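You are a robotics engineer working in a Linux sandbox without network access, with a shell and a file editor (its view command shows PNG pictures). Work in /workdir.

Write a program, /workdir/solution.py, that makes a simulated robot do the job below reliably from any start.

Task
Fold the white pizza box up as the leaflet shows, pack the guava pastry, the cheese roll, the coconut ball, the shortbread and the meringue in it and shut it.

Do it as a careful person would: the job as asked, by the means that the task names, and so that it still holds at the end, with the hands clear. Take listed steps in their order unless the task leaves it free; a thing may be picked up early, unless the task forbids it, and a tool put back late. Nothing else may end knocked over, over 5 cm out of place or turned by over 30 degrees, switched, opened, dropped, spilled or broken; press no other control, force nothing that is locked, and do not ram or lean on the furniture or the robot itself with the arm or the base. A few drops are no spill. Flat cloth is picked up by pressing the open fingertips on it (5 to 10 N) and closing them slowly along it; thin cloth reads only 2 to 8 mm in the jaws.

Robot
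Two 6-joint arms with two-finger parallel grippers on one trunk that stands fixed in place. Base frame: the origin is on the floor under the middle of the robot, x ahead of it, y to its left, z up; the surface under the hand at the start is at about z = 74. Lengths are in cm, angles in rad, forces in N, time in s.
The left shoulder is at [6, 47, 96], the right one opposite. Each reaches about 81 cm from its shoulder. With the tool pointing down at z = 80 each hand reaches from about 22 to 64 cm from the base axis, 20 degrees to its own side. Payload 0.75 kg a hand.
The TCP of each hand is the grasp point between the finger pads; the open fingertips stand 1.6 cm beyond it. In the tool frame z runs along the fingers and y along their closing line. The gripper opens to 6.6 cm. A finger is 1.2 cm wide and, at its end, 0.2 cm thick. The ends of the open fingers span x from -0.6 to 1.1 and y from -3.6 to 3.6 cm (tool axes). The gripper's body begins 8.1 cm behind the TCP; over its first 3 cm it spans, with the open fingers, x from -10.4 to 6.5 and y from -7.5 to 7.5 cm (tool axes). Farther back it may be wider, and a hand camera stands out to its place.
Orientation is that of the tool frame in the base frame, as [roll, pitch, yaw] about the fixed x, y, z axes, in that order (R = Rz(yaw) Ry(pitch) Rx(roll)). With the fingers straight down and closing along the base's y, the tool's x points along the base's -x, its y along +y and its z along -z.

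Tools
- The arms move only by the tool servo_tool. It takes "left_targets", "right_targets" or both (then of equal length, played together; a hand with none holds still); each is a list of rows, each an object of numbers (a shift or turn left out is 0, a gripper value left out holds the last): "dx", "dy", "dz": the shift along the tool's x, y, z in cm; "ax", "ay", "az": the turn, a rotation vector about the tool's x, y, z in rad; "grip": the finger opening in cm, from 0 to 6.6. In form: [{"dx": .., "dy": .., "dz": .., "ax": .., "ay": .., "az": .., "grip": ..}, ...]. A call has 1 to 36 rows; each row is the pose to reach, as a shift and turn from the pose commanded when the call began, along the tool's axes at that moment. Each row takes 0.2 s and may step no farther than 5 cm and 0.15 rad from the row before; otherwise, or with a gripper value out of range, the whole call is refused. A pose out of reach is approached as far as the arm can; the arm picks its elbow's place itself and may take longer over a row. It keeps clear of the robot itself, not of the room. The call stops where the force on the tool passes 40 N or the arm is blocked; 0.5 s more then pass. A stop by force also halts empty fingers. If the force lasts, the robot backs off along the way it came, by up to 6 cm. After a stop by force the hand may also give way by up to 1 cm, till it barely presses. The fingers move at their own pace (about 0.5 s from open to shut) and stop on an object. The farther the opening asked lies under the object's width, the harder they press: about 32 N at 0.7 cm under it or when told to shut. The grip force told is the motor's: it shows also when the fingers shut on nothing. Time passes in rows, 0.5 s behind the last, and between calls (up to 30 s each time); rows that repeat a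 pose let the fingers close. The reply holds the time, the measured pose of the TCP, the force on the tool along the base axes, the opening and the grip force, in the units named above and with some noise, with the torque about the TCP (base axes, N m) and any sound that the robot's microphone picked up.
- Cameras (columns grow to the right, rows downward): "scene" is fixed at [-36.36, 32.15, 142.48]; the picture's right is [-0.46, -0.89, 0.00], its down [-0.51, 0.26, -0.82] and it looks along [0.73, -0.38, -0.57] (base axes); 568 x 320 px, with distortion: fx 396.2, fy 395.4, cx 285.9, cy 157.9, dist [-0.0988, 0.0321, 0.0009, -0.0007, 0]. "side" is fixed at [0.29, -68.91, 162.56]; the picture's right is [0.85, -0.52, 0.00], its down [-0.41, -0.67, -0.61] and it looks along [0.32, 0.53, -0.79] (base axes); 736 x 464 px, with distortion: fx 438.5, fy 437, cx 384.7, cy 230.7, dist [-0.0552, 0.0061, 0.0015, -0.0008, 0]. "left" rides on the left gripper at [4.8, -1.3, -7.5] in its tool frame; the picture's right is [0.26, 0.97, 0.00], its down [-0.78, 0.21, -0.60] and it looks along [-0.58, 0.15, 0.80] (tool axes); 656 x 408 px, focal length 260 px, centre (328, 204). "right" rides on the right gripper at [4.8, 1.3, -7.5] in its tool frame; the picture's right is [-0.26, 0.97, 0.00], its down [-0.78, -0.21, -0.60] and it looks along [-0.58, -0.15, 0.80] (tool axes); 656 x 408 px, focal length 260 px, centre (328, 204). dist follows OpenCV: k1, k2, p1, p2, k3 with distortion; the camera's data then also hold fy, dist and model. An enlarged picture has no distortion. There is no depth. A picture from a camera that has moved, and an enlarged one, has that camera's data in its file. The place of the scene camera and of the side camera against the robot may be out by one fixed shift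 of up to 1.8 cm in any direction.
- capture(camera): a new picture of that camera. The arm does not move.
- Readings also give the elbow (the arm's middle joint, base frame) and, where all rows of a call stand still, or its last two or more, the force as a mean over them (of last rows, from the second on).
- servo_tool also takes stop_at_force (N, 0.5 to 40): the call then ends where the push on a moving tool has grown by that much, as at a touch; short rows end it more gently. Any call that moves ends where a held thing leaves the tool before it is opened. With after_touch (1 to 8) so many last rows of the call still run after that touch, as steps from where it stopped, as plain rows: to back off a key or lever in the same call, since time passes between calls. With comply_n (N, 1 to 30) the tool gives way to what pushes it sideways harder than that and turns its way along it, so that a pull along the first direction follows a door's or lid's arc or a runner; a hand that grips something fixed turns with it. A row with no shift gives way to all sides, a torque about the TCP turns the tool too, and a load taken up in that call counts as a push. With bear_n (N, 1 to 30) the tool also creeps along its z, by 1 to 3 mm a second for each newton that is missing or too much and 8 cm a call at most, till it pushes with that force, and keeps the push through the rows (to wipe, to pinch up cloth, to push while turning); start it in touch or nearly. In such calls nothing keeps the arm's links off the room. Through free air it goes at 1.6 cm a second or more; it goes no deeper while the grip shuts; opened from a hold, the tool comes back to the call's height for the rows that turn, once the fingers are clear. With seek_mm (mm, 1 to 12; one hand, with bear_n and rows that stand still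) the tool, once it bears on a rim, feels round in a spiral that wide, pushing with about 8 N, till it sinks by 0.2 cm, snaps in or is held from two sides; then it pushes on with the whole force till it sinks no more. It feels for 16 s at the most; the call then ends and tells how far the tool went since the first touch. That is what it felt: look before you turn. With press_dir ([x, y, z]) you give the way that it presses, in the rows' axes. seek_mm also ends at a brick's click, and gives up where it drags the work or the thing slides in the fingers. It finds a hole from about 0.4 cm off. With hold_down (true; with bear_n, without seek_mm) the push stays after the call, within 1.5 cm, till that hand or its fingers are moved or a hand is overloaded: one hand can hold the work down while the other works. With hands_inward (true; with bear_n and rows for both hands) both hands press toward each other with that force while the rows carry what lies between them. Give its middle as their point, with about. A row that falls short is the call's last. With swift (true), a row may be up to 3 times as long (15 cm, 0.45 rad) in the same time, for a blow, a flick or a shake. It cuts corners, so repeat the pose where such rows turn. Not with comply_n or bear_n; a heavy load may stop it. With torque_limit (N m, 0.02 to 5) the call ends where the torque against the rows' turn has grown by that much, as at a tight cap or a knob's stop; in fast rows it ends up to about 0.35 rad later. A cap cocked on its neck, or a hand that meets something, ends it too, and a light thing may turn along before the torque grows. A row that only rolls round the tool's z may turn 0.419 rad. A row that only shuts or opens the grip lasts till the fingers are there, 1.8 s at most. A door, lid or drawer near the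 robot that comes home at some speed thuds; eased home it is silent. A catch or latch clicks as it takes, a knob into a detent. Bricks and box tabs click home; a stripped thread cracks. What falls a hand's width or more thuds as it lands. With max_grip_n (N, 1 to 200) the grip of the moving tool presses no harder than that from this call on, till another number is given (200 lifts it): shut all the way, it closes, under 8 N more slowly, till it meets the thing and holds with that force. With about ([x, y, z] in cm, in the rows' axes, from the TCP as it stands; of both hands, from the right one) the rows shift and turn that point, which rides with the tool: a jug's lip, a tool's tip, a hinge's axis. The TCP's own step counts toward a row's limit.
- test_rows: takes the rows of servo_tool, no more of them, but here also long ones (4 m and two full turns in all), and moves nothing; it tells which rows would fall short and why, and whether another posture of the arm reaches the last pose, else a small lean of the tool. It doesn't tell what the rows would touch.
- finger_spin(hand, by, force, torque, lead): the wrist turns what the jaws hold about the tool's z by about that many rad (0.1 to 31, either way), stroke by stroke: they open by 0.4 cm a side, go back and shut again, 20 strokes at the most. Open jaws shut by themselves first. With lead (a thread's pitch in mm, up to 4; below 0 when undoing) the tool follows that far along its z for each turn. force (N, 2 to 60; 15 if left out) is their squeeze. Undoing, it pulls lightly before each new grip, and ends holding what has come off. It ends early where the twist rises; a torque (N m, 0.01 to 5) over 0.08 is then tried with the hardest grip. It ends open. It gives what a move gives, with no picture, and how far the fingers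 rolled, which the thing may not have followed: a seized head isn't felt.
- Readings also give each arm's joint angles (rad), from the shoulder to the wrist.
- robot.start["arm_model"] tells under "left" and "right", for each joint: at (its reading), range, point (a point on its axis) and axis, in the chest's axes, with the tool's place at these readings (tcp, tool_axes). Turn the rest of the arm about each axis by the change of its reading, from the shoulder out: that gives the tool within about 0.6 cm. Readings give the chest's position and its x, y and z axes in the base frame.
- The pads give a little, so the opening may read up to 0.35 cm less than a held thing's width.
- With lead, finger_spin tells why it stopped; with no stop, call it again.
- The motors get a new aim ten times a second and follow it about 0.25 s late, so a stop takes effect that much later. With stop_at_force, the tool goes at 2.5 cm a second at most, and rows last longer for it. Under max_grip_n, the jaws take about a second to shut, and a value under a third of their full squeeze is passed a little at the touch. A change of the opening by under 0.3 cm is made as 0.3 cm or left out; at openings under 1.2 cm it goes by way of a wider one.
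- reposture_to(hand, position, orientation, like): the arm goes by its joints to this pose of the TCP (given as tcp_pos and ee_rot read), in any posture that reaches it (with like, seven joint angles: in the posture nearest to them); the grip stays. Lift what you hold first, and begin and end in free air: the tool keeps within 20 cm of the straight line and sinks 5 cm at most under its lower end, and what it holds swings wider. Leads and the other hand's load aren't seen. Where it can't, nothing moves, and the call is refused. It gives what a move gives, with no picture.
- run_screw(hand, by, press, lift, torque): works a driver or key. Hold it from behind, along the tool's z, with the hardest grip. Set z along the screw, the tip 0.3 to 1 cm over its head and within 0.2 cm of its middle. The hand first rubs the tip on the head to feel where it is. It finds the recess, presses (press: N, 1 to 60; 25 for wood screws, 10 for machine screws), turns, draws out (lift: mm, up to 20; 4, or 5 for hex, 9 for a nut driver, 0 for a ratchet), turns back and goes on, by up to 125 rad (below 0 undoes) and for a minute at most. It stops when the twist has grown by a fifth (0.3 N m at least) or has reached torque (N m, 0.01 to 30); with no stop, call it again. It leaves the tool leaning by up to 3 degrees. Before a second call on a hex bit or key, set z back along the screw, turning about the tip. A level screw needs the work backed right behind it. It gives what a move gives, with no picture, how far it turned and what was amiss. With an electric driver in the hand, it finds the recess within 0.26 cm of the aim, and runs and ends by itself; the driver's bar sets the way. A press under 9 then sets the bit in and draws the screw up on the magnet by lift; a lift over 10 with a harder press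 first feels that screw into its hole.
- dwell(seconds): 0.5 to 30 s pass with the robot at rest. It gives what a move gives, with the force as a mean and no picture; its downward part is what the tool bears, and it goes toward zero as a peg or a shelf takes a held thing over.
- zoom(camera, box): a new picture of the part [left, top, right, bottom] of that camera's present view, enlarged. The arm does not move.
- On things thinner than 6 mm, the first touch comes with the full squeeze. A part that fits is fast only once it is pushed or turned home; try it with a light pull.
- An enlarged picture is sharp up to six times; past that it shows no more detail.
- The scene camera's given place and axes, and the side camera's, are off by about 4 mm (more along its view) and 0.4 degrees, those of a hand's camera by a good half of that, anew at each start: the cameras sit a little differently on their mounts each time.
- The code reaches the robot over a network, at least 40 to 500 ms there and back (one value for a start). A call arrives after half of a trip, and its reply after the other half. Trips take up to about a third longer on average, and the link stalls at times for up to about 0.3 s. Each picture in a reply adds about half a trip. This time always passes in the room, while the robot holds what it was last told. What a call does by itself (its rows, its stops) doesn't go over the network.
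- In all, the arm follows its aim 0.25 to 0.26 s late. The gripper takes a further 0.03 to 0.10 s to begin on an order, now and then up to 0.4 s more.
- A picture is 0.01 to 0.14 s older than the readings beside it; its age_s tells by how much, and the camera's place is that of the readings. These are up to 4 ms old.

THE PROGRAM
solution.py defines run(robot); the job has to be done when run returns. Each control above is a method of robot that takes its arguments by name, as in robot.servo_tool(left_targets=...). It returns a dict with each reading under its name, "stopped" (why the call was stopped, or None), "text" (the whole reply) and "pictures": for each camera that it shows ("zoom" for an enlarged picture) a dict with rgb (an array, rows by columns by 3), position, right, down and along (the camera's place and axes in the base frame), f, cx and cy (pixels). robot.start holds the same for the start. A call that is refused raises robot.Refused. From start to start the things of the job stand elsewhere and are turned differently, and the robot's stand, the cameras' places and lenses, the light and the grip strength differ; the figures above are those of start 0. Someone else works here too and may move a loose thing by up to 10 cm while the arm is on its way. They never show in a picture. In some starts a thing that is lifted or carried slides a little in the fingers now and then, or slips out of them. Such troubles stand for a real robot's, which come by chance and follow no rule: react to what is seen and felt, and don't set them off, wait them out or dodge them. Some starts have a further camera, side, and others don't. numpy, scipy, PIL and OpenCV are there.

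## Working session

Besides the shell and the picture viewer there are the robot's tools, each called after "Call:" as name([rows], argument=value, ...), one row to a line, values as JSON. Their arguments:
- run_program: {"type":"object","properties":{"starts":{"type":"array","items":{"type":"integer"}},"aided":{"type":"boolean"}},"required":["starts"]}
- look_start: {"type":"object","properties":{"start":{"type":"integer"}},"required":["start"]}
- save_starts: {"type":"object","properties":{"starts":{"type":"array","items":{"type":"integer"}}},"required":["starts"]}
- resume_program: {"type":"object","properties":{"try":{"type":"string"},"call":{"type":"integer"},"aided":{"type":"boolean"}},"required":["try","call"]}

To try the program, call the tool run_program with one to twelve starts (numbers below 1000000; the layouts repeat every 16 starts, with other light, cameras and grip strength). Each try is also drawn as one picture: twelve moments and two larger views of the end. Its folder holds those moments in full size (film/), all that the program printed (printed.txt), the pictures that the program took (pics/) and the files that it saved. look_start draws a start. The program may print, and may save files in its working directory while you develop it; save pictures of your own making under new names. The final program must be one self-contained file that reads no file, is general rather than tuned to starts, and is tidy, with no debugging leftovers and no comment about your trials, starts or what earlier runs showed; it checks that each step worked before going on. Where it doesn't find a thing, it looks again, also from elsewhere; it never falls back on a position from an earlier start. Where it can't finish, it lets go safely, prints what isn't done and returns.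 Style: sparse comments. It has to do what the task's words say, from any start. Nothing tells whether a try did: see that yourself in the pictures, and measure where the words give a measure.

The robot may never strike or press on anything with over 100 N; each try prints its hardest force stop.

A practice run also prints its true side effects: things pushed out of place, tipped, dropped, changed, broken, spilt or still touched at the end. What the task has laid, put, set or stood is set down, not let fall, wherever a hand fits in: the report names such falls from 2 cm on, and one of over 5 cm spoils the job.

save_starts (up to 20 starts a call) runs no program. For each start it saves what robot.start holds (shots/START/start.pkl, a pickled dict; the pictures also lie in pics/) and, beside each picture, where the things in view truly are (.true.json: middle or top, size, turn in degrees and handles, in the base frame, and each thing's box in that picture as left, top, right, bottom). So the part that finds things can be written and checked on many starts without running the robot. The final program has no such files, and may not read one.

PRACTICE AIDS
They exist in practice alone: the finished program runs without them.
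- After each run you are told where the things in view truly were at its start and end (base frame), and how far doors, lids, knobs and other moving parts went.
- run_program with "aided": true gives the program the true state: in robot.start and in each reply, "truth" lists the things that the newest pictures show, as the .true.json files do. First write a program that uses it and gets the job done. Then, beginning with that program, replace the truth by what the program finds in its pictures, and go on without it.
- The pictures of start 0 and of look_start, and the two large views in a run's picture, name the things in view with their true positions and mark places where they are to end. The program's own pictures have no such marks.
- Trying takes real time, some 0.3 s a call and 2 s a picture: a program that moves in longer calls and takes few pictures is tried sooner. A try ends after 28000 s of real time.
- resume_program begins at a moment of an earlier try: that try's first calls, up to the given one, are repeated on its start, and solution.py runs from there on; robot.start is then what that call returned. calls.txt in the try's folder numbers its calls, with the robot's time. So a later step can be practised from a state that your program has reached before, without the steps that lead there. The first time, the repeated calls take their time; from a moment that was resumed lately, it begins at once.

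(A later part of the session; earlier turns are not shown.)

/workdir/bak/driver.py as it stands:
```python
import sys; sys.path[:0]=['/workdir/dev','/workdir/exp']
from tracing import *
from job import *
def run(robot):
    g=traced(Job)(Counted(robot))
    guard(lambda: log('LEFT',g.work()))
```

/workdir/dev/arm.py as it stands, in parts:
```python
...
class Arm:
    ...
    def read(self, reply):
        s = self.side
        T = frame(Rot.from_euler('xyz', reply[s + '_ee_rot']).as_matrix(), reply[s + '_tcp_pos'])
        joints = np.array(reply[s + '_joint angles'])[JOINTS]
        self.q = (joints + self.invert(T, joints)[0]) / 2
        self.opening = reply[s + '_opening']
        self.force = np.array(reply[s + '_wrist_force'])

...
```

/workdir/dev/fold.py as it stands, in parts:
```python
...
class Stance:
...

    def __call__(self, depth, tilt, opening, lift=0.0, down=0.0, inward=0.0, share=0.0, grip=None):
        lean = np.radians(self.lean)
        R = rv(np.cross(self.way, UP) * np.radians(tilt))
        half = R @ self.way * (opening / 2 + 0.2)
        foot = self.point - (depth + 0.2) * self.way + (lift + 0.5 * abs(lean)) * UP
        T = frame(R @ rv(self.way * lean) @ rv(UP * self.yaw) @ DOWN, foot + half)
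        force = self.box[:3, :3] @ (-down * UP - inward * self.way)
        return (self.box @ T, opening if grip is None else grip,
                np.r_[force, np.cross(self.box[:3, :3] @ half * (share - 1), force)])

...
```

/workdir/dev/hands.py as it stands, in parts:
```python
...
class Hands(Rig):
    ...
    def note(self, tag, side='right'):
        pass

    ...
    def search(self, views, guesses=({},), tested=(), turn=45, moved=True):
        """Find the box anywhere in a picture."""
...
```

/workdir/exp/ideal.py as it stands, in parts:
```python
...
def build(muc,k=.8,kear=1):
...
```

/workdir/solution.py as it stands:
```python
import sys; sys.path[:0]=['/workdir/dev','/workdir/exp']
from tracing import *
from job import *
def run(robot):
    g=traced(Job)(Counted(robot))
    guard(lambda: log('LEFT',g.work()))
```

```bash
cd /workdir/dev; cat hands.py
```

```text
from scene import *

WIDE = 6.6
SIDES = ('side+', 'side-')
PLATFORM = (18.6, 92.5)
STEEP = 2.8
BODY = np.array([(x, y, z) for x, y in ((-4.0, 7.5), (-4.0, -7.5), (3.0, 7.5), (3.0, -7.5), (6.0, 2.5), (6.0, -2.5))
                 for z in (-9.7, -12.7)] + [(x, y, -20.0) for x in (-3.5, 3.5) for y in (-3.5, 3.5)]
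                + [(-10.7, y, z) for y in (-2.4, 2.4) for z in (-11.5, -16.0)])
FLANKS = np.vstack([BODY] + [(x, s * y, z) for x in (-2, 2) for s in (1, -1) for y, z in ((5.0, -3.5), (6.3, -6.6))])


def shell(*spans):
    P = np.stack(np.meshgrid(*(np.linspace(a, b, int((b - a) / 1.2) + 2) for a, b in spans)), -1).reshape(-1, 3)
    return P[((P == P.min(0)) | (P == P.max(0))).any(1)]


HULL = np.vstack([shell((-4.3, 2.7), (-7.5, 7.5), (-12.7, -9.7)), shell((3.4, 6.2), (-2.7, 2.7), (-11.5, -8.7)),
                  shell((-10.7, -4.3), (-2.4, 2.4), (-16.2, -11.4)), shell((-3.8, 3.8), (-3.5, 3.5), (-25, -12.7))])
FINGER = np.array([(x * (0.5 - 0.28 * z), y * (0.2 - 0.44 * z) - (1 - y) * 0.094 * z, z) for z in np.arange(-9, 0.1, 1.0)
                   for x in (-1, -0.5, 0, 0.5, 1) for y in (0, 0.5, 1)]).clip([-2.6, 0, -10], [2.1, 3, 0])


def fingers(opening, beyond=0.0):
    P = FINGER[FINGER[:, 2] <= -beyond] + [0, opening / 2, 0]
    return np.vstack([P, P * [1, -1, 1]])


def leeway(folds, T, opening, beyond=3.0):
    """Room between the box or the table and a hand posed in the box's frame; the fingers' ends don't count."""
    P = apply(T, np.vstack([HULL, fingers(opening, beyond)]))
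    room = [P[:len(HULL), 2].min() - 2.5]
    for name, F in list(panel_frames(folds).items())[1:]:
        n, d = PRISMS[name]
        room.append((apply(inv(F), P) @ n.T - d).max(1).min() - 0.4)
    return min(room)


class Unfinished(Exception):
    pass


def upright(yaw=0.0, lean=0.0, toward=90.0):
    """Hand pointing down, turned by yaw; its top leans toward a compass direction (degrees)."""
    way = np.array([np.cos(np.radians(toward)), np.sin(np.radians(toward)), 0])
    return rv(np.cross(UP, way) * np.radians(lean)) @ rv(UP * np.radians(yaw)) @ DOWN


PARK = {'right': frame(upright(90, 15, 270), (30, -48, 102)), 'left': frame(upright(-85, 28, 95), (31, 27, 100))}
OTHER = {'right': 'left', 'left': 'right'}


def raised(T, by):
    return frame(p=by * UP) @ T


def box_at(place):
    return frame(rv(UP * place[2]), [*place[:2], TABLE])


def off_platform(T):
    P = apply(T, BODY)
    return bool(((P[:, 0] > PLATFORM[0]) | (P[:, 2] > PLATFORM[1])).all())


class Hands(Rig):
    """Moving about over the table and keeping track of the box."""

    def __init__(self, robot):
        super().__init__(robot)
        self.learnt = set()
        self.fixed = {n for n in FOLDS if 'ear' not in n}
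        self.tall = np.zeros(GRID.shape[:2])

    def note(self, tag, side='right'):
        pass

    def reaches(self, side, T):
        P = apply(T, FLANKS)
        tall = self.tall[cells(P)]
        return off_platform(T) and ((tall == 0) | (P[:, 2] - TABLE > tall)).all() and self.arms[side].posture(T) is not None

    def above(self, side, T, by):
        """A pose raised by this much, or as far as the arm reaches."""
        return next((P for P in (raised(T, k) for k in np.arange(by, 0, -1.5))
                     if self.arms[side].slack(P) > 1 and self.arms[side].posture(P) is not None), T)

    def hop(self, side, T, opening=None, height=8.0):
        """Go to a pose by way of a height that clears the box's walls."""
        arm = self.arms[side]
        now = arm.pose(arm.aim)
        far = np.linalg.norm(gap(now, T) * [1, 1, 0, 4, 4, 4]) > 1.5
        before, after = ([self.above(side, P, TABLE + height - P[2, 3])] if far and P[2, 3] < TABLE + height - 1.2 else [] for P in (now, T))
        for _ in range(3):
            if self.travel(side, before + after + [T], opening):
                return
            self.move(side, [(self.above(side, arm.pose(arm.aim), 4), None)])
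            before = []
        raise Unfinished(f'the {side} hand is blocked')

    def park(self, side):
        self.hop(side, PARK[side], WIDE, 20)

    def use(self, side):
        """Get the other hand out of the way."""
        other = OTHER[side]
        if np.linalg.norm(self.arms[other].pose()[:3, 3] - PARK[other][:3, 3]) > 5:
            self.park(other)

    def rivals(self, guesses=({},), places=None):
        """States to fit from: each set of changed folds at each place of the box."""
        out = []
        for guess in guesses:
            for place in [self.x[BOX]] if places is None else places:
                x, P = self.x.copy(), self.P.copy()
                x[BOX.stop - len(place):BOX.stop] = place
                for name, angle in guess.items():
                    i = FOLD.start + FOLDS.index(name)
                    P[i, :] = P[:, i] = 0
                    x[i], P[i, i] = angle, 36
                out.append((x, P))
        return out

    def contest(self, views, states, reaches):
        return max(filter(None, (self.fit(views, *s, reaches) for s in states)), key=lambda f: f['score'], default=None)

    def scan(self, views, best, name):
        """Try one fold at every angle. Gives the better fit, and whether the pictures tell that fold."""
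        angles, moving, totals = np.arange(-28 if 'ear' in name else -4, 101, 4), family(name), 0
        for view, pose in zip(views, best['poses']):
            still = Canvas(view).add(pose, best['folds'], [n for n in PANELS if n not in moving])
            totals += np.array([view.evidence.weigh(still.copy().add(pose, {**best['folds'], name: a}, moving))[0]
                                for a in (best['folds'][name], *angles)])
        if totals.max() > totals[0] + 15:
            i, x, P = FOLD.start + FOLDS.index(name), best['x'].copy(), best['before'].copy()
            x[i], P[i, :], P[:, i] = angles[totals[1:].argmax()], 0, 0
            P[i, i] = 9
            best = max(best, self.fit(views, x, P, (6, 4, 3)) or best, key=lambda f: f['score'])
        return best, totals[1:][abs(angles - best['folds'][name]) > 13].max() < totals.max() - 15

    def best_fit(self, views, states, tested=(), least=30, share=0.66):
        """Keep the best fit if it is good and tells the tested folds; panels that aren't found are tried at other folds."""
        best, told = self.contest(views, states, (24, 16, 10, 6, 4, 3)), True
        if best and best['count'] > least and best['share'] > 0.4:
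            for name in tested:
                best, clear = self.scan(views, best, name)
                told &= clear
            for name in dict.fromkeys(n for m in best['missing'][:2] for n in (m, PANELS[m][0])):
                if name not in {'base', *self.fixed, *tested} and set(family(name)) & set(best['missing']):
                    best = self.scan(views, best, name)[0]
        self.seen = (views[-1], best)
        if best and told and best['count'] > least and best['share'] > share and best['surprise'] < 30:
            self.store(best['x'], best['P'])
            return True
        return False

    def fix(self, folds):
        for name, angle in folds.items():
            self.expect(name, angle, 0.5)
        self.fixed |= set(folds)

    def fit_among(self, places, views, guesses, tested, least):
        """Settle the box's place first, and then its folds."""
        rough = self.contest(views[:1], self.rivals([guesses[len(guesses) // 2]], places), (40, 24, 16, 10, 6, 4, 3))
        return bool(rough) and self.best_fit(views, self.rivals(guesses, [rough['x'][:BOX.stop]]), tested, least)

    def search(self, views, guesses=({},), tested=(), turn=45, moved=True):
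        """Find the box anywhere in a picture."""
        x, P = self.x.copy(), self.P.copy()
        place = locate(self, views[0], {**self.folds, **guesses[len(guesses) // 2]}, np.radians(np.arange(-turn, turn + 1, 3)))
        steps = [(0, 0, 0), (2, 0, 0.08), (-2, 0, -0.08), (0, 3, -0.08), (0, -3, 0.08), (2, -3, -0.12), (-2, 3, 0.12)]
        if moved:
            self.x[BOX] = place
            self.P[BOX, :] = self.P[:, BOX] = 0
            self.loosen(3, 0.1)
        if self.fit_among(place + steps, views, guesses, tested, 80):
            return True
        self.store(x, P)
        return False

    def overview(self, guesses=({},)):
        """Look for the box from high up, from several places if need be."""
        if self.arms['left'].pose()[1, 3] < 12 and self.arms['left'].opening > 6:
            self.park('left')
        for x, y, yaw in ((30, -28, 0), (36, -18, 0), (32, -42, 0), (38, -30, 90), (26, -15, 0)):
            self.hop('right', frame(upright(yaw), (x, y, TABLE + 29)), WIDE, 29)
            if self.search([self.shot('right')], guesses):
                return
        raise Unfinished('the box is not to be seen')

    def glance(self, views, guesses=({},), drift=1.0, tested=()):
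        """Update the box's place from pictures; guesses are rival sets of changed folds."""
        self.loosen(drift, 0.03 * drift)
        self.P[FOLD, FOLD] += np.diag([2.0 * (abs(a) > 2 and n not in self.fixed) for n, a in self.folds.items()])
        places = [np.r_[apply(self.box(), step)[:2], self.x[BOX][2]] for step in ((2, 0, 0), (-2, 0, 0), (0, 2, 0), (0, -2, 0))]
        return (self.best_fit(views, self.rivals(guesses), tested) or self.fit_among(places, views, guesses, tested, 30)
                or self.search(views, guesses, tested, 21))

    def see(self, guesses=({},), drift=1.0):
        if self.glance([self.shot('right')], guesses, drift):
            return True
        self.overview(guesses)
        return False

    def facing(self, point, yaw, height=19.0):
        """A stand from which the right hand's camera looks obliquely at a point of the box."""
        way = rv(UP * np.radians(yaw))[:, 0]
        return self.box() @ frame(upright(yaw, 10, yaw + 180), np.array([*point, height]) - 7 * way)

    def inspect(self, stands, guesses, tested=(), least=1, height=8.0):
        """Look from one stand after another, until the pictures together tell the tested folds."""
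        views = []
        for T in stands:
            if self.reaches('right', T):
                self.hop('right', T, WIDE, height)
                views.append(self.shot('right'))
                if len(views) >= least and self.glance(views, guesses, 1.3, tested):
                    return
        if not (views and self.glance(views, guesses, 0.1)):
            self.overview(guesses)

    def stand_over(self, pose_of, height=8.0):
        """Bring the right hand to a pose given in terms of the box, until a look confirms its place."""
        for attempt in range(5):
            T = pose_of()
            self.hop('right', T, WIDE, height)
            close = self.see()
            if np.linalg.norm(gap(T, pose_of())[:3]) < 1.5 and (close or attempt):
                return None if close else self.hop('right', pose_of(), WIDE, height)
        raise Unfinished('the box does not stay in its place')

    def survey(self):
        """Find the box, learn the right arm's errors on it and map the free part of the table."""
        self.x[BOX] = 38, -25, 0
        self.overview()
        middle, views = np.array([np.clip(self.x[BOX][0], 36, 41), np.clip(self.x[BOX][1], -32, -22), TABLE]), []
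        for offset, yaw, lean, toward in (((0, -8, 22), 0, 15, 180), ((2, -14, 17), 90, 0, 0), ((-6, 2, 11), 90, 25, -20),
                                          ((4, 14, 16), -90, 15, 150), ((-2, 6, 10), 0, 0, 0)):
            self.hop('right', frame(upright(yaw, lean, toward), middle + offset), WIDE)
            self.see(drift=0.02)
            views.append(self.seen[0])
            self.note('survey')
        self.map_table(views)

    def map_table(self, views):
        free = np.zeros(GRID.shape[:2], np.uint8)
        for view in views:
            free |= on_table(view, self.camera(view), [surfaces(view)[1] & (view.hidden == 0)])[0]
        rows = free[:, (GRID[0, :, 1] > -70) & (GRID[0, :, 1] < 0)].sum(1) > 12
        self.table_edge = GRID[rows.argmax(), 0, 0]
        free[GRID[..., 0] < self.table_edge + 2] = 1
        for poly in self.outline(self.x[BOX]):
            cv2.fillPoly(free, [np.round((poly - GRID[0, 0])[:, ::-1] / CELL).astype(np.int32)], 1)
        free = cv2.morphologyEx(free, cv2.MORPH_CLOSE, np.ones((5, 5), np.uint8))
        count, label, stats, _ = cv2.connectedComponentsWithStats(1 - free)
        blocked = (stats[:, cv2.CC_STAT_AREA] * CELL ** 2 > 120)[label] & (label > 0)
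        self.room = cv2.distanceTransform((~blocked).astype(np.uint8), cv2.DIST_L2, 5) * CELL
        P = apply(inv(self.box()), np.dstack([GRID, self.room]))
        leaflet = cv2.dilate((blocked & (P[..., 0] > 15) & (P[..., 1] < 21) & (GRID[..., 1] > -70)).astype(np.uint8), np.ones((3, 3), np.uint8))
        self.tall = np.minimum(cv2.distanceTransform(leaflet, cv2.DIST_L2, 5) * CELL * STEEP, 28)

    def outline(self, place):
        F, B = panel_frames(self.folds), box_at(place)
        return [apply(B @ F[n], np.c_[v[3], np.zeros(len(v[3]))])[:, :2] for n, v in PANELS.items()]

    def clearance(self, places):
        """Free table round the parts of the box that lie low, at each of these places."""
        P = place_samples(panel_frames(self.folds), S_PANEL, S_POINT)
        P = P[P[:, 2] < 1.5][::3]
        c, s = np.cos(places[:, 2:]), np.sin(places[:, 2:])
        return self.room[cells(places[:, None, :2] + np.dstack([c * P[:, 0] - s * P[:, 1], s * P[:, 0] + c * P[:, 1]]))].min(1)

    def let_go(self, side='right', opening=WIDE, by=6.5):
        arm = self.arms[side]
        T = arm.pose(arm.aim)
        self.move(side, [(T, opening), (raised(T, 0.5), opening), (raised(T, by), opening)])
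        self.learn(side)

    def back_off(self, side, by, opening=None):
        """Draw a hand back along its fingers, as far as the arm allows."""
        arm = self.arms[side]
        T = arm.pose(arm.aim)
        way = [P for P in (T @ frame(p=[0, 0, -k]) for k in np.arange(0, by + 0.1, 1.0)) if arm.posture(P) is not None]
        if way:
            self.move(side, [(way[0], opening), (way[-1], opening)])

    def make_room(self, want, suits, margin=2.5):
        """Unless the hands reach all that they need to, bring the box to the nearest free place where they do."""
        def fits(place):
            return suits(box_at(place))

        def good(place):
            way = self.clearance(np.linspace(self.x[BOX], place, 6))
            return (way.min() >= min(way[0], 0.4) and all(fits(place + slip) for slip in ((0, 0, 0), (-0.5, 0, 0), (0.5, -0.7, 0)))
                    and (self.handle(SIDES, place) or self.foothold(place) is not None))

        for _ in range(4):
            if fits(self.x[BOX]):
                return True
            turns = [self.x[BOX][2], *np.radians([-8, -4, 0, 4, 8] if max(map(self.folds.get, SIDES)) > 55 else [])]
            steps = np.stack(np.meshgrid(np.arange(-7, 7.1, 0.5), np.arange(-19.5, 12.1, 1.5), turns), -1).reshape(-1, 3)
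            places = steps + [*want, 0]
            room = self.clearance(places)
            cost = np.linalg.norm(steps * [1, 0.4, 12], axis=1) + 2.5 * np.maximum(0, margin - room)
            order = [i for i in cost.argsort() if room[i] > 0.4 and places[i, 0] > self.table_edge + 7][:2000]
            place = next(filter(good, places[order]), None)
            if place is None:
                return False
            self.shift_box(place)
        return fits(self.x[BOX])

    def can_take(self, hold, place):
        return all(self.reaches('right', raised(B @ hold, k)) for B in (self.box(), box_at(place)) for k in (0, 5.5))

    def handle(self, names, place):
        """A raised side, and a pose on it, by which the box can be taken to a place."""
        holds = [(n, frame(upright(90), (11.15 if n == 'side+' else -11.15, y, 2.3))) for n in names for y in (-3, 4) if self.folds[n] > 55]
        return next(((n, H) for n, H in holds if self.can_take(H, place)), None)

    def foothold(self, place):
        """A pose on the base by which the box can be dragged to a place."""
        return next((H for H in (frame(upright(0), (x, 0, THICK)) for x in (3, 0, -3)) if self.can_take(H, place)), None)

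    def carry_box(self, name, hold, place):
        """Pinch a side, which also sets it upright, and take the box to a place."""
        above = frame(p=(np.sign(hold[0, 3]) * 3 * np.cos(np.radians(self.folds[name])), 0, 5.5)) @ hold
        self.stand_over(lambda: self.box() @ above)
        A, B = self.box() @ hold, self.box() @ hold if place is None else box_at(place) @ hold
        self.move('right', [(raised(self.box() @ above, -4), WIDE), (A, 4), (A, 2), (A, 1), (A, 0), (A, 0), (raised(A, 0.15), 0)], 2, max_grip_n=200)
        self.move('right', [(raised(B, 0.15), 0)], 1.5, 0.06)
        self.move('right', [(B, 1), (B, 2.5), (B, 4), (raised(B, 5.5), WIDE)])
        self.learn('right')
        self.x[BOX] = self.x[BOX] if place is None else place
        self.note('carried box')
        self.see([{} if name in self.fixed else {name: max(self.folds[name], 81)}], 1.3)

    def shift_box(self, place):
        """Carry the box by a raised side, or drag it under the fingertips while it is flat."""
        handle = self.handle(SIDES, place)
        if handle:
            return self.carry_box(*handle, place)
        H = self.foothold(place)
        self.stand_over(lambda: raised(self.box() @ H, 7))
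        A, B = self.box() @ H, box_at(place) @ H
        way = (B - A)[:3, 3] / (np.linalg.norm((B - A)[:3, 3]) + 1e-6)
        down = np.r_[-12 * UP, 0, 0, 0]
        pull = down + np.r_[5 * way, 0, 0, 0]
        self.move('right', [(raised(A, 0.5), WIDE), (A, WIDE, down), (A, WIDE, pull), (B, WIDE, pull), (B, WIDE, down)], 1.5, 0.04)
        self.let_go()
        self.x[BOX] = place
        self.note('dragged')
        self.see(drift=1.3)
```

```bash
cd /workdir; sed -n 18,32p dev/lid.py; grep -n "time\b" dev/*.py | grep -v -E "dbg|tracing|an[0-9]|sim|fit0|base0" ; cat > build.py <<'EOF'
import re,ast,sys
HEAD='''"""Fold a pizza box from its flat blank, pack five pastries in it and shut the lid.

A model of the blank is fitted to the hand cameras' pictures, which gives the box's place, its folds and the arms'
own errors. Every stroke is planned in the box's frame, and looked at afterwards.
"""
import copy
import re
from functools import partial

import cv2
import numpy as np
from scipy.spatial.transform import Rotation as Rot
'''
parts=[]
for m in 'model arm paint rig scene pastry hands fold roll lid pack job'.split():
    s=open(f'dev/{m}.py').read()
    s=re.sub(r'^(from \S+ import .*|import \S+.*)\n','',s,flags=re.M)
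    s=re.sub(r'^    def note(_seen)?\(.*\n        pass\n\n','',s,flags=re.M)
    s=re.sub(r'^ +self\.(note(_seen)?\(|choice = ).*\n','',s,flags=re.M)
    parts.append(s.strip('\n'))
out=HEAD
for p in parts:
    out=out.rstrip('\n')
    last_code=out.split('\n')[-1].startswith((' ','\t')) and not re.search(r'\n\n[A-Z_]+[^\n]*(\n[^\n]+)*$',out)
    out+=('\n\n\n' if last_code or p.startswith(('def ','class ')) else '\n\n')+p+'\n'
tree=ast.parse(out)
names=[n.name for n in tree.body if isinstance(n,(ast.FunctionDef,ast.ClassDef))]+[t.id for n in tree.body if isinstance(n,ast.Assign) for x in n.targets for t in ast.walk(x) if isinstance(t,ast.Name) and isinstance(t.ctx,ast.Store)]
dups={n for n in names if names.count(n)>1}
assert not dups,dups
defs=[n.name for n in ast.walk(tree) if isinstance(n,ast.FunctionDef)]+names
unused=[n for n in dict.fromkeys(defs) if len(re.findall(r'\b'+n+r'\b',out))<2 and n not in('run','__init__','__call__')]
attrs={a for a in re.findall(r'self\.(\w+)',out) if len(re.findall(r'\.'+a+r'\b',out))<2 and a not in defs}
print('unused',unused,'attrs',attrs,'lines',out.count('\n'))
assert not re.search(r'\bnote\(|truth|open\(|pickle',out)
open(sys.argv[1] if len(sys.argv)>1 else 'solution.py','w').write(out)
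EOF
python3 build.py /tmp/final.py; cd /tmp && python3 -c "import final; print('ok')"
```

```text
                found.append((0.01 * turn[1] - room, turn))
        return [turn for _, turn in sorted(found)]

    def aim_left(self, box, stops, turns):
        """The first of these turns in which the left hand reaches all the stops."""
        arm = self.arms['left']
        for turn in turns:
            poses = [box @ frame(upright(*turn), p) for p, _ in stops]
            if all(off_platform(T) and arm.spans(T) for T in poses) and all(arm.posture(T) is not None for T in poses):
                self.choice = turn
                return upright(*turn)
        return None

    def anchorage(self, point, folds, leans=(12, 20, 26, 31, 36, 42, 48)):
        stops = [(np.array(point) + step, folds) for step in ((0, 0, 0.2), (0, 0.5, 6.5 - 0.7 * point[2]), (0, 7, 8 - 0.7 * point[2]))]
dev/rig.py:3:import time
unused [] attrs {'CORNER', 'force'} lines 2280
ok
```

```bash
cd /workdir
cp -r dev bak/dev_2155
```

```text
(no output)
```

Call:
run_program(starts=[108,109,110,111,96,97,98,99,100,101,102,103], aided=true)

```text
start 108: the program ran to its end; ended at 1331 s after 455 calls; force stops 0; side effects: none; picture: runs/063_start108/film.png
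truly, at the start (base frame, cm): white pizza box middle [36.8, -26.3, 74.1], turned 155.0 degrees; guava pastry middle [48.9, 27.0, 75.4], turned -139.0 degrees; white pizza box inside top [36.7, -26.5, 74.3], turned 155.0 degrees; cheese roll middle [42.7, 21.3, 75.5], turned -139.0 degrees; coconut ball middle [54.1, 20.0, 75.8], turned -144.0 degrees; shortbread middle [49.2, 12.6, 75.3], turned -144.0 degrees; meringue middle [59.3, 13.1, 75.9], turned -142.0 degrees; white pizza box right front ear middle [29.6, -9.6, 74.1], turned to 0.0 degrees (shut 90.0, open 0.0); baking sheet middle [50.7, 17.5, 74.4], turned -143.0 degrees; white pizza box front wall middle [41.8, -15.4, 74.1], turned to -0.0 degrees (shut 90.0, open 0.0); white pizza box wall top middle [43.0, -12.9, 74.1], turned to -0.0 degrees (shut 90.0, open 0.0); white pizza box inner wall middle [44.1, -10.4, 74.1], turned to -0.0 degrees (shut 90.0, open 0.0); white pizza box right side middle [24.5, -20.7, 74.1], turned to 0.0 degrees (shut 90.0, open 0.0); white pizza box left front ear middle [54.2, -20.8, 74.1], turned to -0.0 degrees (shut 90.0, open 0.0); white pizza box right back ear middle [19.5, -31.7, 74.1], turned to 0.0 degrees (shut 90.0, open 0.0); white pizza box back wall middle [31.8, -37.3, 74.1], turned to -0.0 degrees (shut 90.0, open 0.0)
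truly, at the end (base frame, cm): white pizza box middle [32.4, -10.0, 74.1], turned -180.0 degrees; guava pastry middle [38.5, -7.7, 75.3], turned -135.0 degrees; white pizza box inside top [32.4, -10.1, 74.3], turned -180.0 degrees; cheese roll middle [25.5, -7.1, 75.4], turned -74.0 degrees; coconut ball middle [26.9, -11.3, 75.7], turned -114.0 degrees; shortbread middle [32.4, -14.1, 75.2], turned -144.0 degrees; meringue middle [32.3, -6.6, 75.8], turned 142.0 degrees; baking sheet middle [50.7, 17.5, 74.4], turned -143.0 degrees; white pizza box wall top middle [32.4, -0.6, 78.9], turned to 91.0 degrees (shut 90.0, open 0.0); white pizza box front wall middle [32.4, -0.3, 76.6], turned to 89.4 degrees (shut 90.0, open 0.0); white pizza box inner wall middle [32.4, -1.0, 76.6], turned to 88.2 degrees (shut 90.0, open 0.0); white pizza box right front ear middle [24.1, -0.7, 76.6], turned to 89.6 degrees (shut 90.0, open 0.0); white pizza box lid flap middle [32.4, -1.4, 76.3], turned to 85.8 degrees (shut 90.0, open 0.0); white pizza box left front ear middle [40.6, -0.6, 76.6], turned to 89.6 degrees (shut 90.0, open 0.0); white pizza box back wall middle [32.4, -19.7, 76.6], turned to 88.0 degrees (shut 90.0, open 0.0); white pizza box right back ear middle [24.0, -19.3, 76.6], turned to 90.1 degrees (shut 90.0, open 0.0)
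truly, parts that move: white pizza box right front ear turns from 90 (shut) to 0 (open) degrees: 0 at the start, -17.1 to 150.1 on the way, 89.6 at the end; white pizza box front wall turns from 90 (shut) to 0 (open) degrees: -0 at the start, -0.2 to 91.3 on the way, 89.4 at the end; white pizza box wall top turns from 90 (shut) to 0 (open) degrees: -0 at the start, -0 to 151.4 on the way, 91 at the end; white pizza box inner wall turns from 90 (shut) to 0 (open) degrees: -0 at the start, -1.6 to 108.6 on the way, 88.2 at the end; white pizza box right side turns from 90 (shut) to 0 (open) degrees: 0 at the start, 0 to 142.4 on the way, 89.6 at the end; white pizza box left front ear turns from 90 (shut) to 0 (open) degrees: -0 at the start, -21.6 to 146.7 on the way, 89.6 at the end; white pizza box right back ear turns from 90 (shut) to 0 (open) degrees: 0 at the start, -17.1 to 172 on the way, 90.1 at the end; white pizza box back wall turns from 90 (shut) to 0 (open) degrees: -0 at the start, -0.7 to 90.6 on the way, 88 at the end

start 109: the program ran to its end; ended at 1333 s after 532 calls; force stops 3, the hardest at 40 N; side effects: none; picture: runs/063_start109/film.png
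truly, at the start (base frame, cm): white pizza box middle [28.2, -24.5, 74.1], turned -172.0 degrees; guava pastry middle [46.9, 13.3, 75.4], turned 109.0 degrees; white pizza box inside top [28.3, -24.7, 74.3], turned -172.0 degrees; cheese roll middle [43.9, 21.2, 75.5], turned 109.0 degrees; coconut ball middle [38.5, 11.0, 75.8], turned 104.0 degrees; shortbread middle [33.4, 18.4, 75.3], turned 104.0 degrees; meringue middle [30.1, 8.8, 75.9], turned 106.0 degrees; baking sheet middle [37.4, 15.1, 74.4], turned 105.0 degrees; white pizza box left side middle [41.7, -22.5, 74.1], turned to 0.0 degrees (shut 90.0, open 0.0); white pizza box left front ear middle [39.9, -10.4, 74.1], turned to -0.0 degrees (shut 90.0, open 0.0); white pizza box left back ear middle [43.4, -34.4, 74.1], turned to 0.0 degrees (shut 90.0, open 0.0); white pizza box front wall middle [26.5, -12.6, 74.1], turned to -0.0 degrees (shut 90.0, open 0.0); leaflet middle [62.2, -31.3, 87.3], turned -84.0 degrees; white pizza box wall top middle [26.1, -9.9, 74.1], turned to -0.0 degrees (shut 90.0, open 0.0); white pizza box back wall middle [30.0, -36.5, 74.1], turned to -0.0 degrees (shut 90.0, open 0.0); white pizza box inner wall middle [25.7, -7.2, 74.1], turned to 0.0 degrees (shut 90.0, open 0.0)
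truly, at the end (base frame, cm): white pizza box middle [32.8, -1.1, 74.2], turned -173.0 degrees; guava pastry middle [33.1, -4.1, 75.4], turned 97.0 degrees; white pizza box inside top [32.8, -1.3, 74.3], turned -173.0 degrees; cheese roll middle [25.5, 2.6, 75.4], turned 98.0 degrees; coconut ball middle [27.1, -5.7, 75.8], turned -163.0 degrees; shortbread middle [32.2, 1.8, 75.2], turned 110.0 degrees; meringue middle [39.6, -1.8, 75.8], turned 68.0 degrees; white pizza box lid flap middle [35.9, -27.4, 88.9], turned to 71.3 degrees (shut 90.0, open 0.0); baking sheet middle [37.2, 18.4, 74.4], turned 97.0 degrees; white pizza box wall top middle [31.6, 8.2, 78.9], turned to 91.5 degrees (shut 90.0, open 0.0); white pizza box front wall middle [31.6, 8.5, 76.6], turned to 89.4 degrees (shut 90.0, open 0.0); white pizza box inner wall middle [31.7, 7.8, 76.6], turned to 87.7 degrees (shut 90.0, open 0.0); white pizza box left front ear middle [39.8, 9.2, 76.6], turned to 89.6 degrees (shut 90.0, open 0.0); white pizza box right lid wing middle [24.0, -22.2, 82.1], turned to 74.4 degrees (shut 90.0, open 0.0); white pizza box lid middle [35.2, -21.9, 80.6], turned to 45.0 degrees (shut 90.0, open 0.0); white pizza box left side middle [43.9, 0.2, 76.6], turned to 89.3 degrees (shut 90.0, open 0.0)
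truly, parts that move: white pizza box left side turns from 90 (shut) to 0 (open) degrees: 0 at the start, 0 to 141.8 on the way, 89.3 at the end; white pizza box left front ear turns from 90 (shut) to 0 (open) degrees: -0 at the start, -15.2 to 142 on the way, 89.6 at the end; white pizza box left back ear turns from 90 (shut) to 0 (open) degrees: 0 at the start, -15.1 to 171.6 on the way, 90.3 at the end; white pizza box front wall turns from 90 (shut) to 0 (open) degrees: -0 at the start, -0.2 to 92.2 on the way, 89.4 at the end; white pizza box wall top turns from 90 (shut) to 0 (open) degrees: -0 at the start, -0 to 151.9 on the way, 91.5 at the end; white pizza box back wall turns from 90 (shut) to 0 (open) degrees: -0 at the start, -0.9 to 9.8 on the way, -0 at the end; white pizza box inner wall turns from 90 (shut) to 0 (open) degrees: 0 at the start, -0.2 to 106.7 on the way, 87.7 at the end; white pizza box lid turns from 90 (shut) to 0 (open) degrees: 0 at the start, -0.2 to 101.8 on the way, 45 at the end
shutting the lid: the box is not to be seen
shutting the lid: the box is not to be seen
shutting the lid: the box is not to be seen

start 110: the program ran to its end; ended at 1345 s after 514 calls; force stops 1, the hardest at 40 N; side effects: none; picture: runs/063_start110/film.png
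truly, at the start (base frame, cm): white pizza box middle [37.0, -30.0, 74.1], turned -169.0 degrees; guava pastry middle [57.9, -4.5, 75.4], turned 72.0 degrees; white pizza box inside top [37.1, -30.2, 74.3], turned -169.0 degrees; cheese roll middle [60.2, 3.6, 75.5], turned 72.0 degrees; coconut ball middle [49.8, -1.2, 75.8], turned 67.0 degrees; shortbread middle [50.1, 7.7, 75.3], turned 67.0 degrees; meringue middle [41.7, 2.0, 75.9], turned 69.0 degrees; white pizza box back wall middle [39.4, -41.9, 74.1], turned to -0.0 degrees (shut 90.0, open 0.0); white pizza box left back ear middle [52.6, -39.2, 74.1], turned to 0.0 degrees (shut 90.0, open 0.0); white pizza box left side middle [50.4, -27.4, 74.1], turned to 0.0 degrees (shut 90.0, open 0.0); cage roof middle [48.0, 73.0, 78.3], turned -90.0 degrees; white pizza box lid middle [41.6, -53.2, 74.1], turned to 0.0 degrees (shut 90.0, open 0.0); white pizza box right back ear middle [26.0, -44.4, 74.1], turned to 0.0 degrees (shut 90.0, open 0.0); white pizza box right side middle [23.7, -32.7, 74.1], turned to 0.0 degrees (shut 90.0, open 0.0); white pizza box left lid wing middle [54.0, -51.1, 74.1], turned to 0.0 degrees (shut 90.0, open 0.0); white pizza box front wall middle [34.7, -18.2, 74.1], turned to -0.0 degrees (shut 90.0, open 0.0)
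truly, at the end (base frame, cm): white pizza box middle [30.8, -14.5, 74.1], turned 180.0 degrees; guava pastry middle [24.8, -18.4, 75.3], turned -165.0 degrees; white pizza box inside top [30.8, -14.6, 74.3], turned 180.0 degrees; cheese roll middle [31.0, -18.5, 75.4], turned 15.0 degrees; coconut ball middle [30.8, -11.7, 75.7], turned 34.0 degrees; shortbread middle [37.2, -10.9, 75.2], turned 52.0 degrees; meringue middle [37.2, -18.6, 75.8], turned 39.0 degrees; white pizza box back wall middle [30.8, -24.2, 76.6], turned to 87.8 degrees (shut 90.0, open 0.0); white pizza box right back ear middle [22.4, -23.8, 76.6], turned to 90.0 degrees (shut 90.0, open 0.0); white pizza box left back ear middle [39.3, -23.8, 76.6], turned to 89.9 degrees (shut 90.0, open 0.0); white pizza box wall top middle [30.8, -5.1, 79.0], turned to 85.7 degrees (shut 90.0, open 0.0); white pizza box front wall middle [30.8, -4.8, 76.6], turned to 89.4 degrees (shut 90.0, open 0.0); white pizza box inner wall middle [30.8, -5.5, 76.6], turned to 93.5 degrees (shut 90.0, open 0.0); white pizza box lid middle [30.8, -15.2, 78.6], turned to 94.2 degrees (shut 90.0, open 0.0); white pizza box right front ear middle [22.6, -5.1, 76.6], turned to 89.6 degrees (shut 90.0, open 0.0); white pizza box lid flap middle [30.8, -5.9, 76.3], turned to 85.6 degrees (shut 90.0, open 0.0)
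truly, parts that move: white pizza box back wall turns from 90 (shut) to 0 (open) degrees: -0 at the start, -0.4 to 89.4 on the way, 87.8 at the end; white pizza box left back ear turns from 90 (shut) to 0 (open) degrees: 0 at the start, -33.9 to 172 on the way, 89.9 at the end; white pizza box left side turns from 90 (shut) to 0 (open) degrees: 0 at the start, 0 to 146.1 on the way, 89.6 at the end; white pizza box lid turns from 90 (shut) to 0 (open) degrees: 0 at the start, -0.9 to 94.2 on the way, 94.2 at the end; white pizza box right back ear turns from 90 (shut) to 0 (open) degrees: 0 at the start, -17.7 to 172 on the way, 90 at the end; white pizza box right side turns from 90 (shut) to 0 (open) degrees: 0 at the start, 0 to 141.7 on the way, 89.6 at the end; white pizza box left lid wing turns from 90 (shut) to 0 (open) degrees: 0 at the start, 0 to 172 on the way, 96.8 at the end; white pizza box front wall turns from 90 (shut) to 0 (open) degrees: -0 at the start, -0.3 to 92.3 on the way, 89.4 at the end

start 111: the program ran to its end; ended at 1511 s after 624 calls; force stops 0; side effects: none; picture: runs/063_start111/film.png
truly, at the start (base frame, cm): white pizza box middle [44.9, -23.0, 74.1], turned 173.0 degrees; guava pastry middle [44.2, 19.0, 75.4], turned -54.0 degrees; white pizza box inside top [44.9, -23.2, 74.3], turned 173.0 degrees; cheese roll middle [49.3, 12.3, 75.5], turned -54.0 degrees; coconut ball middle [51.6, 23.6, 75.8], turned -59.0 degrees; shortbread middle [58.6, 18.0, 75.3], turned -60.0 degrees; meringue middle [59.0, 28.1, 75.9], turned -57.0 degrees; white pizza box right front ear middle [33.0, -9.1, 74.1], turned to -0.0 degrees (shut 90.0, open 0.0); white pizza box front wall middle [46.4, -11.1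, 74.1], turned to -0.0 degrees (shut 90.0, open 0.0); white pizza box wall top middle [46.8, -8.3, 74.1], turned to -0.0 degrees (shut 90.0, open 0.0); white pizza box inner wall middle [47.1, -5.7, 74.1], turned to 0.0 degrees (shut 90.0, open 0.0); white pizza box right side middle [31.4, -21.3, 74.1], turned to 0.0 degrees (shut 90.0, open 0.0); white pizza box left front ear middle [59.9, -12.6, 74.1], turned to -0.0 degrees (shut 90.0, open 0.0); baking sheet middle [53.8, 20.0, 74.4], turned -59.0 degrees; white pizza box right back ear middle [29.9, -33.2, 74.1], turned to 0.0 degrees (shut 90.0, open 0.0); white pizza box left side middle [58.3, -24.8, 74.1], turned to 0.0 degrees (shut 90.0, open 0.0)
truly, at the end (base frame, cm): white pizza box middle [32.0, -11.6, 74.1], turned -178.0 degrees; guava pastry middle [32.5, -15.1, 75.3], turned -89.0 degrees; white pizza box inside top [32.0, -11.8, 74.3], turned -178.0 degrees; cheese roll middle [25.7, -7.6, 75.4], turned -89.0 degrees; coconut ball middle [26.1, -14.3, 75.7], turned -55.0 degrees; shortbread middle [32.6, -8.7, 75.2], turned -55.0 degrees; meringue middle [37.8, -9.7, 75.8], turned -59.0 degrees; baking sheet middle [53.9, 20.0, 74.4], turned -59.0 degrees; white pizza box wall top middle [31.7, -2.3, 78.9], turned to 91.0 degrees (shut 90.0, open 0.0); white pizza box front wall middle [31.7, -1.9, 76.6], turned to 89.4 degrees (shut 90.0, open 0.0); white pizza box inner wall middle [31.7, -2.6, 76.6], turned to 88.2 degrees (shut 90.0, open 0.0); white pizza box left front ear middle [39.9, -2.0, 76.6], turned to 89.6 degrees (shut 90.0, open 0.0); white pizza box back wall middle [32.4, -21.3, 76.6], turned to 88.1 degrees (shut 90.0, open 0.0); white pizza box lid flap middle [31.7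, -3.1, 76.3], turned to 85.9 degrees (shut 90.0, open 0.0); white pizza box right back ear middle [23.9, -21.2, 76.6], turned to 90.1 degrees (shut 90.0, open 0.0); white pizza box right front ear middle [23.4, -2.6, 76.6], turned to 89.6 degrees (shut 90.0, open 0.0)
truly, parts that move: white pizza box right front ear turns from 90 (shut) to 0 (open) degrees: -0 at the start, -38.6 to 150.7 on the way, 89.6 at the end; white pizza box front wall turns from 90 (shut) to 0 (open) degrees: -0 at the start, -0.2 to 91 on the way, 89.4 at the end; white pizza box wall top turns from 90 (shut) to 0 (open) degrees: -0 at the start, -0 to 154 on the way, 91 at the end; white pizza box inner wall turns from 90 (shut) to 0 (open) degrees: 0 at the start, -1.5 to 109.1 on the way, 88.2 at the end; white pizza box right side turns from 90 (shut) to 0 (open) degrees: 0 at the start, 0 to 149.5 on the way, 89.5 at the end; white pizza box left front ear turns from 90 (shut) to 0 (open) degrees: -0 at the start, -35.5 to 145.5 on the way, 89.6 at the end; white pizza box right back ear turns from 90 (shut) to 0 (open) degrees: 0 at the start, -38.6 to 172 on the way, 90.1 at the end; white pizza box left side turns from 90 (shut) to 0 (open) degrees: 0 at the start, 0 to 148.4 on the way, 89.5 at the end
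raising the front wall: right hand: [43.5 -2.3 74.3]
raising the front wall: right hand: [43.5 -2.2 74.3]
rolling the front wall in: the left hand does not see the box

start 96: the program ran to its end; ended at 1642 s after 586 calls; force stops 2, the hardest at 40 N; side effects: none; picture: runs/063_start96/film.png
truly, at the start (base frame, cm): white pizza box middle [34.7, -21.6, 74.1], turned 157.0 degrees; guava pastry middle [41.7, 31.8, 75.4], turned 167.0 degrees; white pizza box inside top [34.6, -21.8, 74.3], turned 157.0 degrees; cheese roll middle [33.4, 33.5, 75.5], turned 167.0 degrees; coconut ball middle [39.1, 23.5, 75.8], turned 162.0 degrees; shortbread middle [30.2, 23.1, 75.3], turned 162.0 degrees; meringue middle [36.6, 15.2, 75.9], turned 164.0 degrees; white pizza box wall top middle [40.6, -8.0, 74.1], turned to -0.0 degrees (shut 90.0, open 0.0); white pizza box inner wall middle [41.7, -5.6, 74.1], turned to 0.0 degrees (shut 90.0, open 0.0); white pizza box front wall middle [39.5, -10.5, 74.1], turned to -0.0 degrees (shut 90.0, open 0.0); white pizza box right front ear middle [27.1, -5.0, 74.1], turned to -0.0 degrees (shut 90.0, open 0.0); white pizza box right side middle [22.3, -16.2, 74.1], turned to 0.0 degrees (shut 90.0, open 0.0); baking sheet middle [35.1, 24.7, 74.4], turned 163.0 degrees; white pizza box left front ear middle [52.0, -15.8, 74.1], turned to -0.0 degrees (shut 90.0, open 0.0); white pizza box left side middle [47.2, -27.0, 74.1], turned to 0.0 degrees (shut 90.0, open 0.0); leaflet middle [67.2, -11.3, 87.3], turned -76.0 degrees
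truly, at the end (base frame, cm): white pizza box middle [32.7, -5.3, 74.2], turned 180.0 degrees; guava pastry middle [26.9, -8.2, 75.4], turned 164.0 degrees; white pizza box inside top [32.7, -5.5, 74.3], turned 180.0 degrees; cheese roll middle [26.0, -1.2, 75.4], turned 91.0 degrees; coconut ball middle [38.0, -9.0, 75.7], turned 169.0 degrees; shortbread middle [32.0, -1.3, 75.2], turned 161.0 degrees; meringue middle [38.2, -2.6, 75.8], turned 170.0 degrees; baking sheet middle [35.1, 24.7, 74.4], turned 163.0 degrees; white pizza box wall top middle [32.8, 4.0, 78.9], turned to 95.1 degrees (shut 90.0, open 0.0); white pizza box front wall middle [32.8, 4.3, 76.6], turned to 89.4 degrees (shut 90.0, open 0.0); white pizza box inner wall middle [32.8, 3.6, 76.5], turned to 84.1 degrees (shut 90.0, open 0.0); white pizza box lid flap middle [32.8, 3.2, 76.3], turned to 86.4 degrees (shut 90.0, open 0.0); white pizza box left front ear middle [41.0, 4.0, 76.6], turned to 89.6 degrees (shut 90.0, open 0.0); white pizza box lid middle [32.7, -6.0, 78.6], turned to 93.5 degrees (shut 90.0, open 0.0); white pizza box back wall middle [32.7, -15.1, 76.6], turned to 88.6 degrees (shut 90.0, open 0.0); white pizza box right side middle [21.6, -5.3, 76.6], turned to 89.8 degrees (shut 90.0, open 0.0)
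truly, parts that move: white pizza box wall top turns from 90 (shut) to 0 (open) degrees: -0 at the start, -0 to 152.5 on the way, 95.1 at the end; white pizza box inner wall turns from 90 (shut) to 0 (open) degrees: 0 at the start, -0.3 to 109.6 on the way, 84.1 at the end; white pizza box front wall turns from 90 (shut) to 0 (open) degrees: -0 at the start, -0.2 to 90.5 on the way, 89.4 at the end; white pizza box right front ear turns from 90 (shut) to 0 (open) degrees: -0 at the start, -13.3 to 150 on the way, 89.6 at the end; white pizza box right side turns from 90 (shut) to 0 (open) degrees: 0 at the start, 0 to 140.9 on the way, 89.8 at the end; white pizza box left front ear turns from 90 (shut) to 0 (open) degrees: -0 at the start, -14 to 145.4 on the way, 89.6 at the end; white pizza box left side turns from 90 (shut) to 0 (open) degrees: 0 at the start, 0 to 141.3 on the way, 89.8 at the end; white pizza box back wall turns from 90 (shut) to 0 (open) degrees: -0 at the start, -0.2 to 90.7 on the way, 88.6 at the end
shutting the lid: the lid does not stay shut
shutting the lid: the box is not to be seen

start 97: the program ran to its end; ended at 1263 s after 484 calls; force stops 2, the hardest at 40 N; side effects: none; picture: runs/063_start97/film.png
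truly, at the start (base frame, cm): white pizza box middle [35.5, -13.8, 74.1], turned 169.0 degrees; guava pastry middle [63.7, 12.5, 75.4], turned 73.0 degrees; white pizza box inside top [35.5, -14.0, 74.3], turned 169.0 degrees; cheese roll middle [65.9, 20.7, 75.5], turned 73.0 degrees; coconut ball middle [55.6, 15.6, 75.8], turned 69.0 degrees; shortbread middle [55.8, 24.5, 75.3], turned 68.0 degrees; meringue middle [47.5, 18.7, 75.9], turned 70.0 degrees; white pizza box front wall middle [37.9, -2.0, 74.1], turned to -0.0 degrees (shut 90.0, open 0.0); white pizza box right side middle [22.2, -11.2, 74.1], turned to 0.0 degrees (shut 90.0, open 0.0); white pizza box wall top middle [38.4, 0.7, 74.1], turned to -0.0 degrees (shut 90.0, open 0.0); white pizza box back wall middle [33.2, -25.6, 74.1], turned to -0.0 degrees (shut 90.0, open 0.0); white pizza box right front ear middle [24.6, 0.8, 74.1], turned to -0.0 degrees (shut 90.0, open 0.0); white pizza box inner wall middle [38.9, 3.4, 74.1], turned to 0.0 degrees (shut 90.0, open 0.0); white pizza box left side middle [48.8, -16.4, 74.1], turned to 0.0 degrees (shut 90.0, open 0.0); white pizza box right back ear middle [19.9, -23.0, 74.1], turned to 0.0 degrees (shut 90.0, open 0.0); white pizza box left front ear middle [51.2, -4.4, 74.1], turned to -0.0 degrees (shut 90.0, open 0.0)
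truly, at the end (base frame, cm): white pizza box middle [32.0, -9.6, 74.1], turned 180.0 degrees; guava pastry middle [32.1, -13.5, 75.3], turned 0.0 degrees; white pizza box inside top [32.0, -9.8, 74.3], turned 180.0 degrees; cheese roll middle [31.6, -6.0, 75.4], turned 105.0 degrees; coconut ball middle [25.9, -12.5, 75.7], turned 58.0 degrees; shortbread middle [25.2, -7.3, 75.2], turned 68.0 degrees; meringue middle [37.6, -6.9, 75.8], turned 75.0 degrees; white pizza box wall top middle [32.0, -0.3, 79.0], turned to 82.6 degrees (shut 90.0, open 0.0); white pizza box front wall middle [32.0, 0.1, 76.6], turned to 89.4 degrees (shut 90.0, open 0.0); white pizza box inner wall middle [32.0, -0.6, 76.7], turned to 96.4 degrees (shut 90.0, open 0.0); white pizza box right front ear middle [23.8, -0.2, 76.6], turned to 89.6 degrees (shut 90.0, open 0.0); white pizza box lid flap middle [32.0, -1.1, 76.3], turned to 86.5 degrees (shut 90.0, open 0.0); white pizza box left front ear middle [40.3, -0.3, 76.6], turned to 89.6 degrees (shut 90.0, open 0.0); baking sheet middle [57.1, 19.5, 74.4], turned 69.0 degrees; white pizza box back wall middle [32.0, -19.3, 76.6], turned to 88.6 degrees (shut 90.0, open 0.0); white pizza box right back ear middle [23.5, -18.9, 76.6], turned to 90.6 degrees (shut 90.0, open 0.0)
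truly, parts that move: white pizza box front wall turns from 90 (shut) to 0 (open) degrees: -0 at the start, -0.3 to 91.2 on the way, 89.4 at the end; white pizza box right side turns from 90 (shut) to 0 (open) degrees: 0 at the start, 0 to 145.7 on the way, 89.5 at the end; white pizza box wall top turns from 90 (shut) to 0 (open) degrees: -0 at the start, -0 to 150.8 on the way, 82.6 at the end; white pizza box back wall turns from 90 (shut) to 0 (open) degrees: -0 at the start, -0.3 to 90.5 on the way, 88.6 at the end; white pizza box right front ear turns from 90 (shut) to 0 (open) degrees: -0 at the start, -26.5 to 152.4 on the way, 89.6 at the end; white pizza box inner wall turns from 90 (shut) to 0 (open) degrees: 0 at the start, 0 to 105.7 on the way, 96.4 at the end; white pizza box left side turns from 90 (shut) to 0 (open) degrees: 0 at the start, 0 to 145.3 on the way, 89.5 at the end; white pizza box right back ear turns from 90 (shut) to 0 (open) degrees: 0 at the start, -26.4 to 172 on the way, 90.6 at the end

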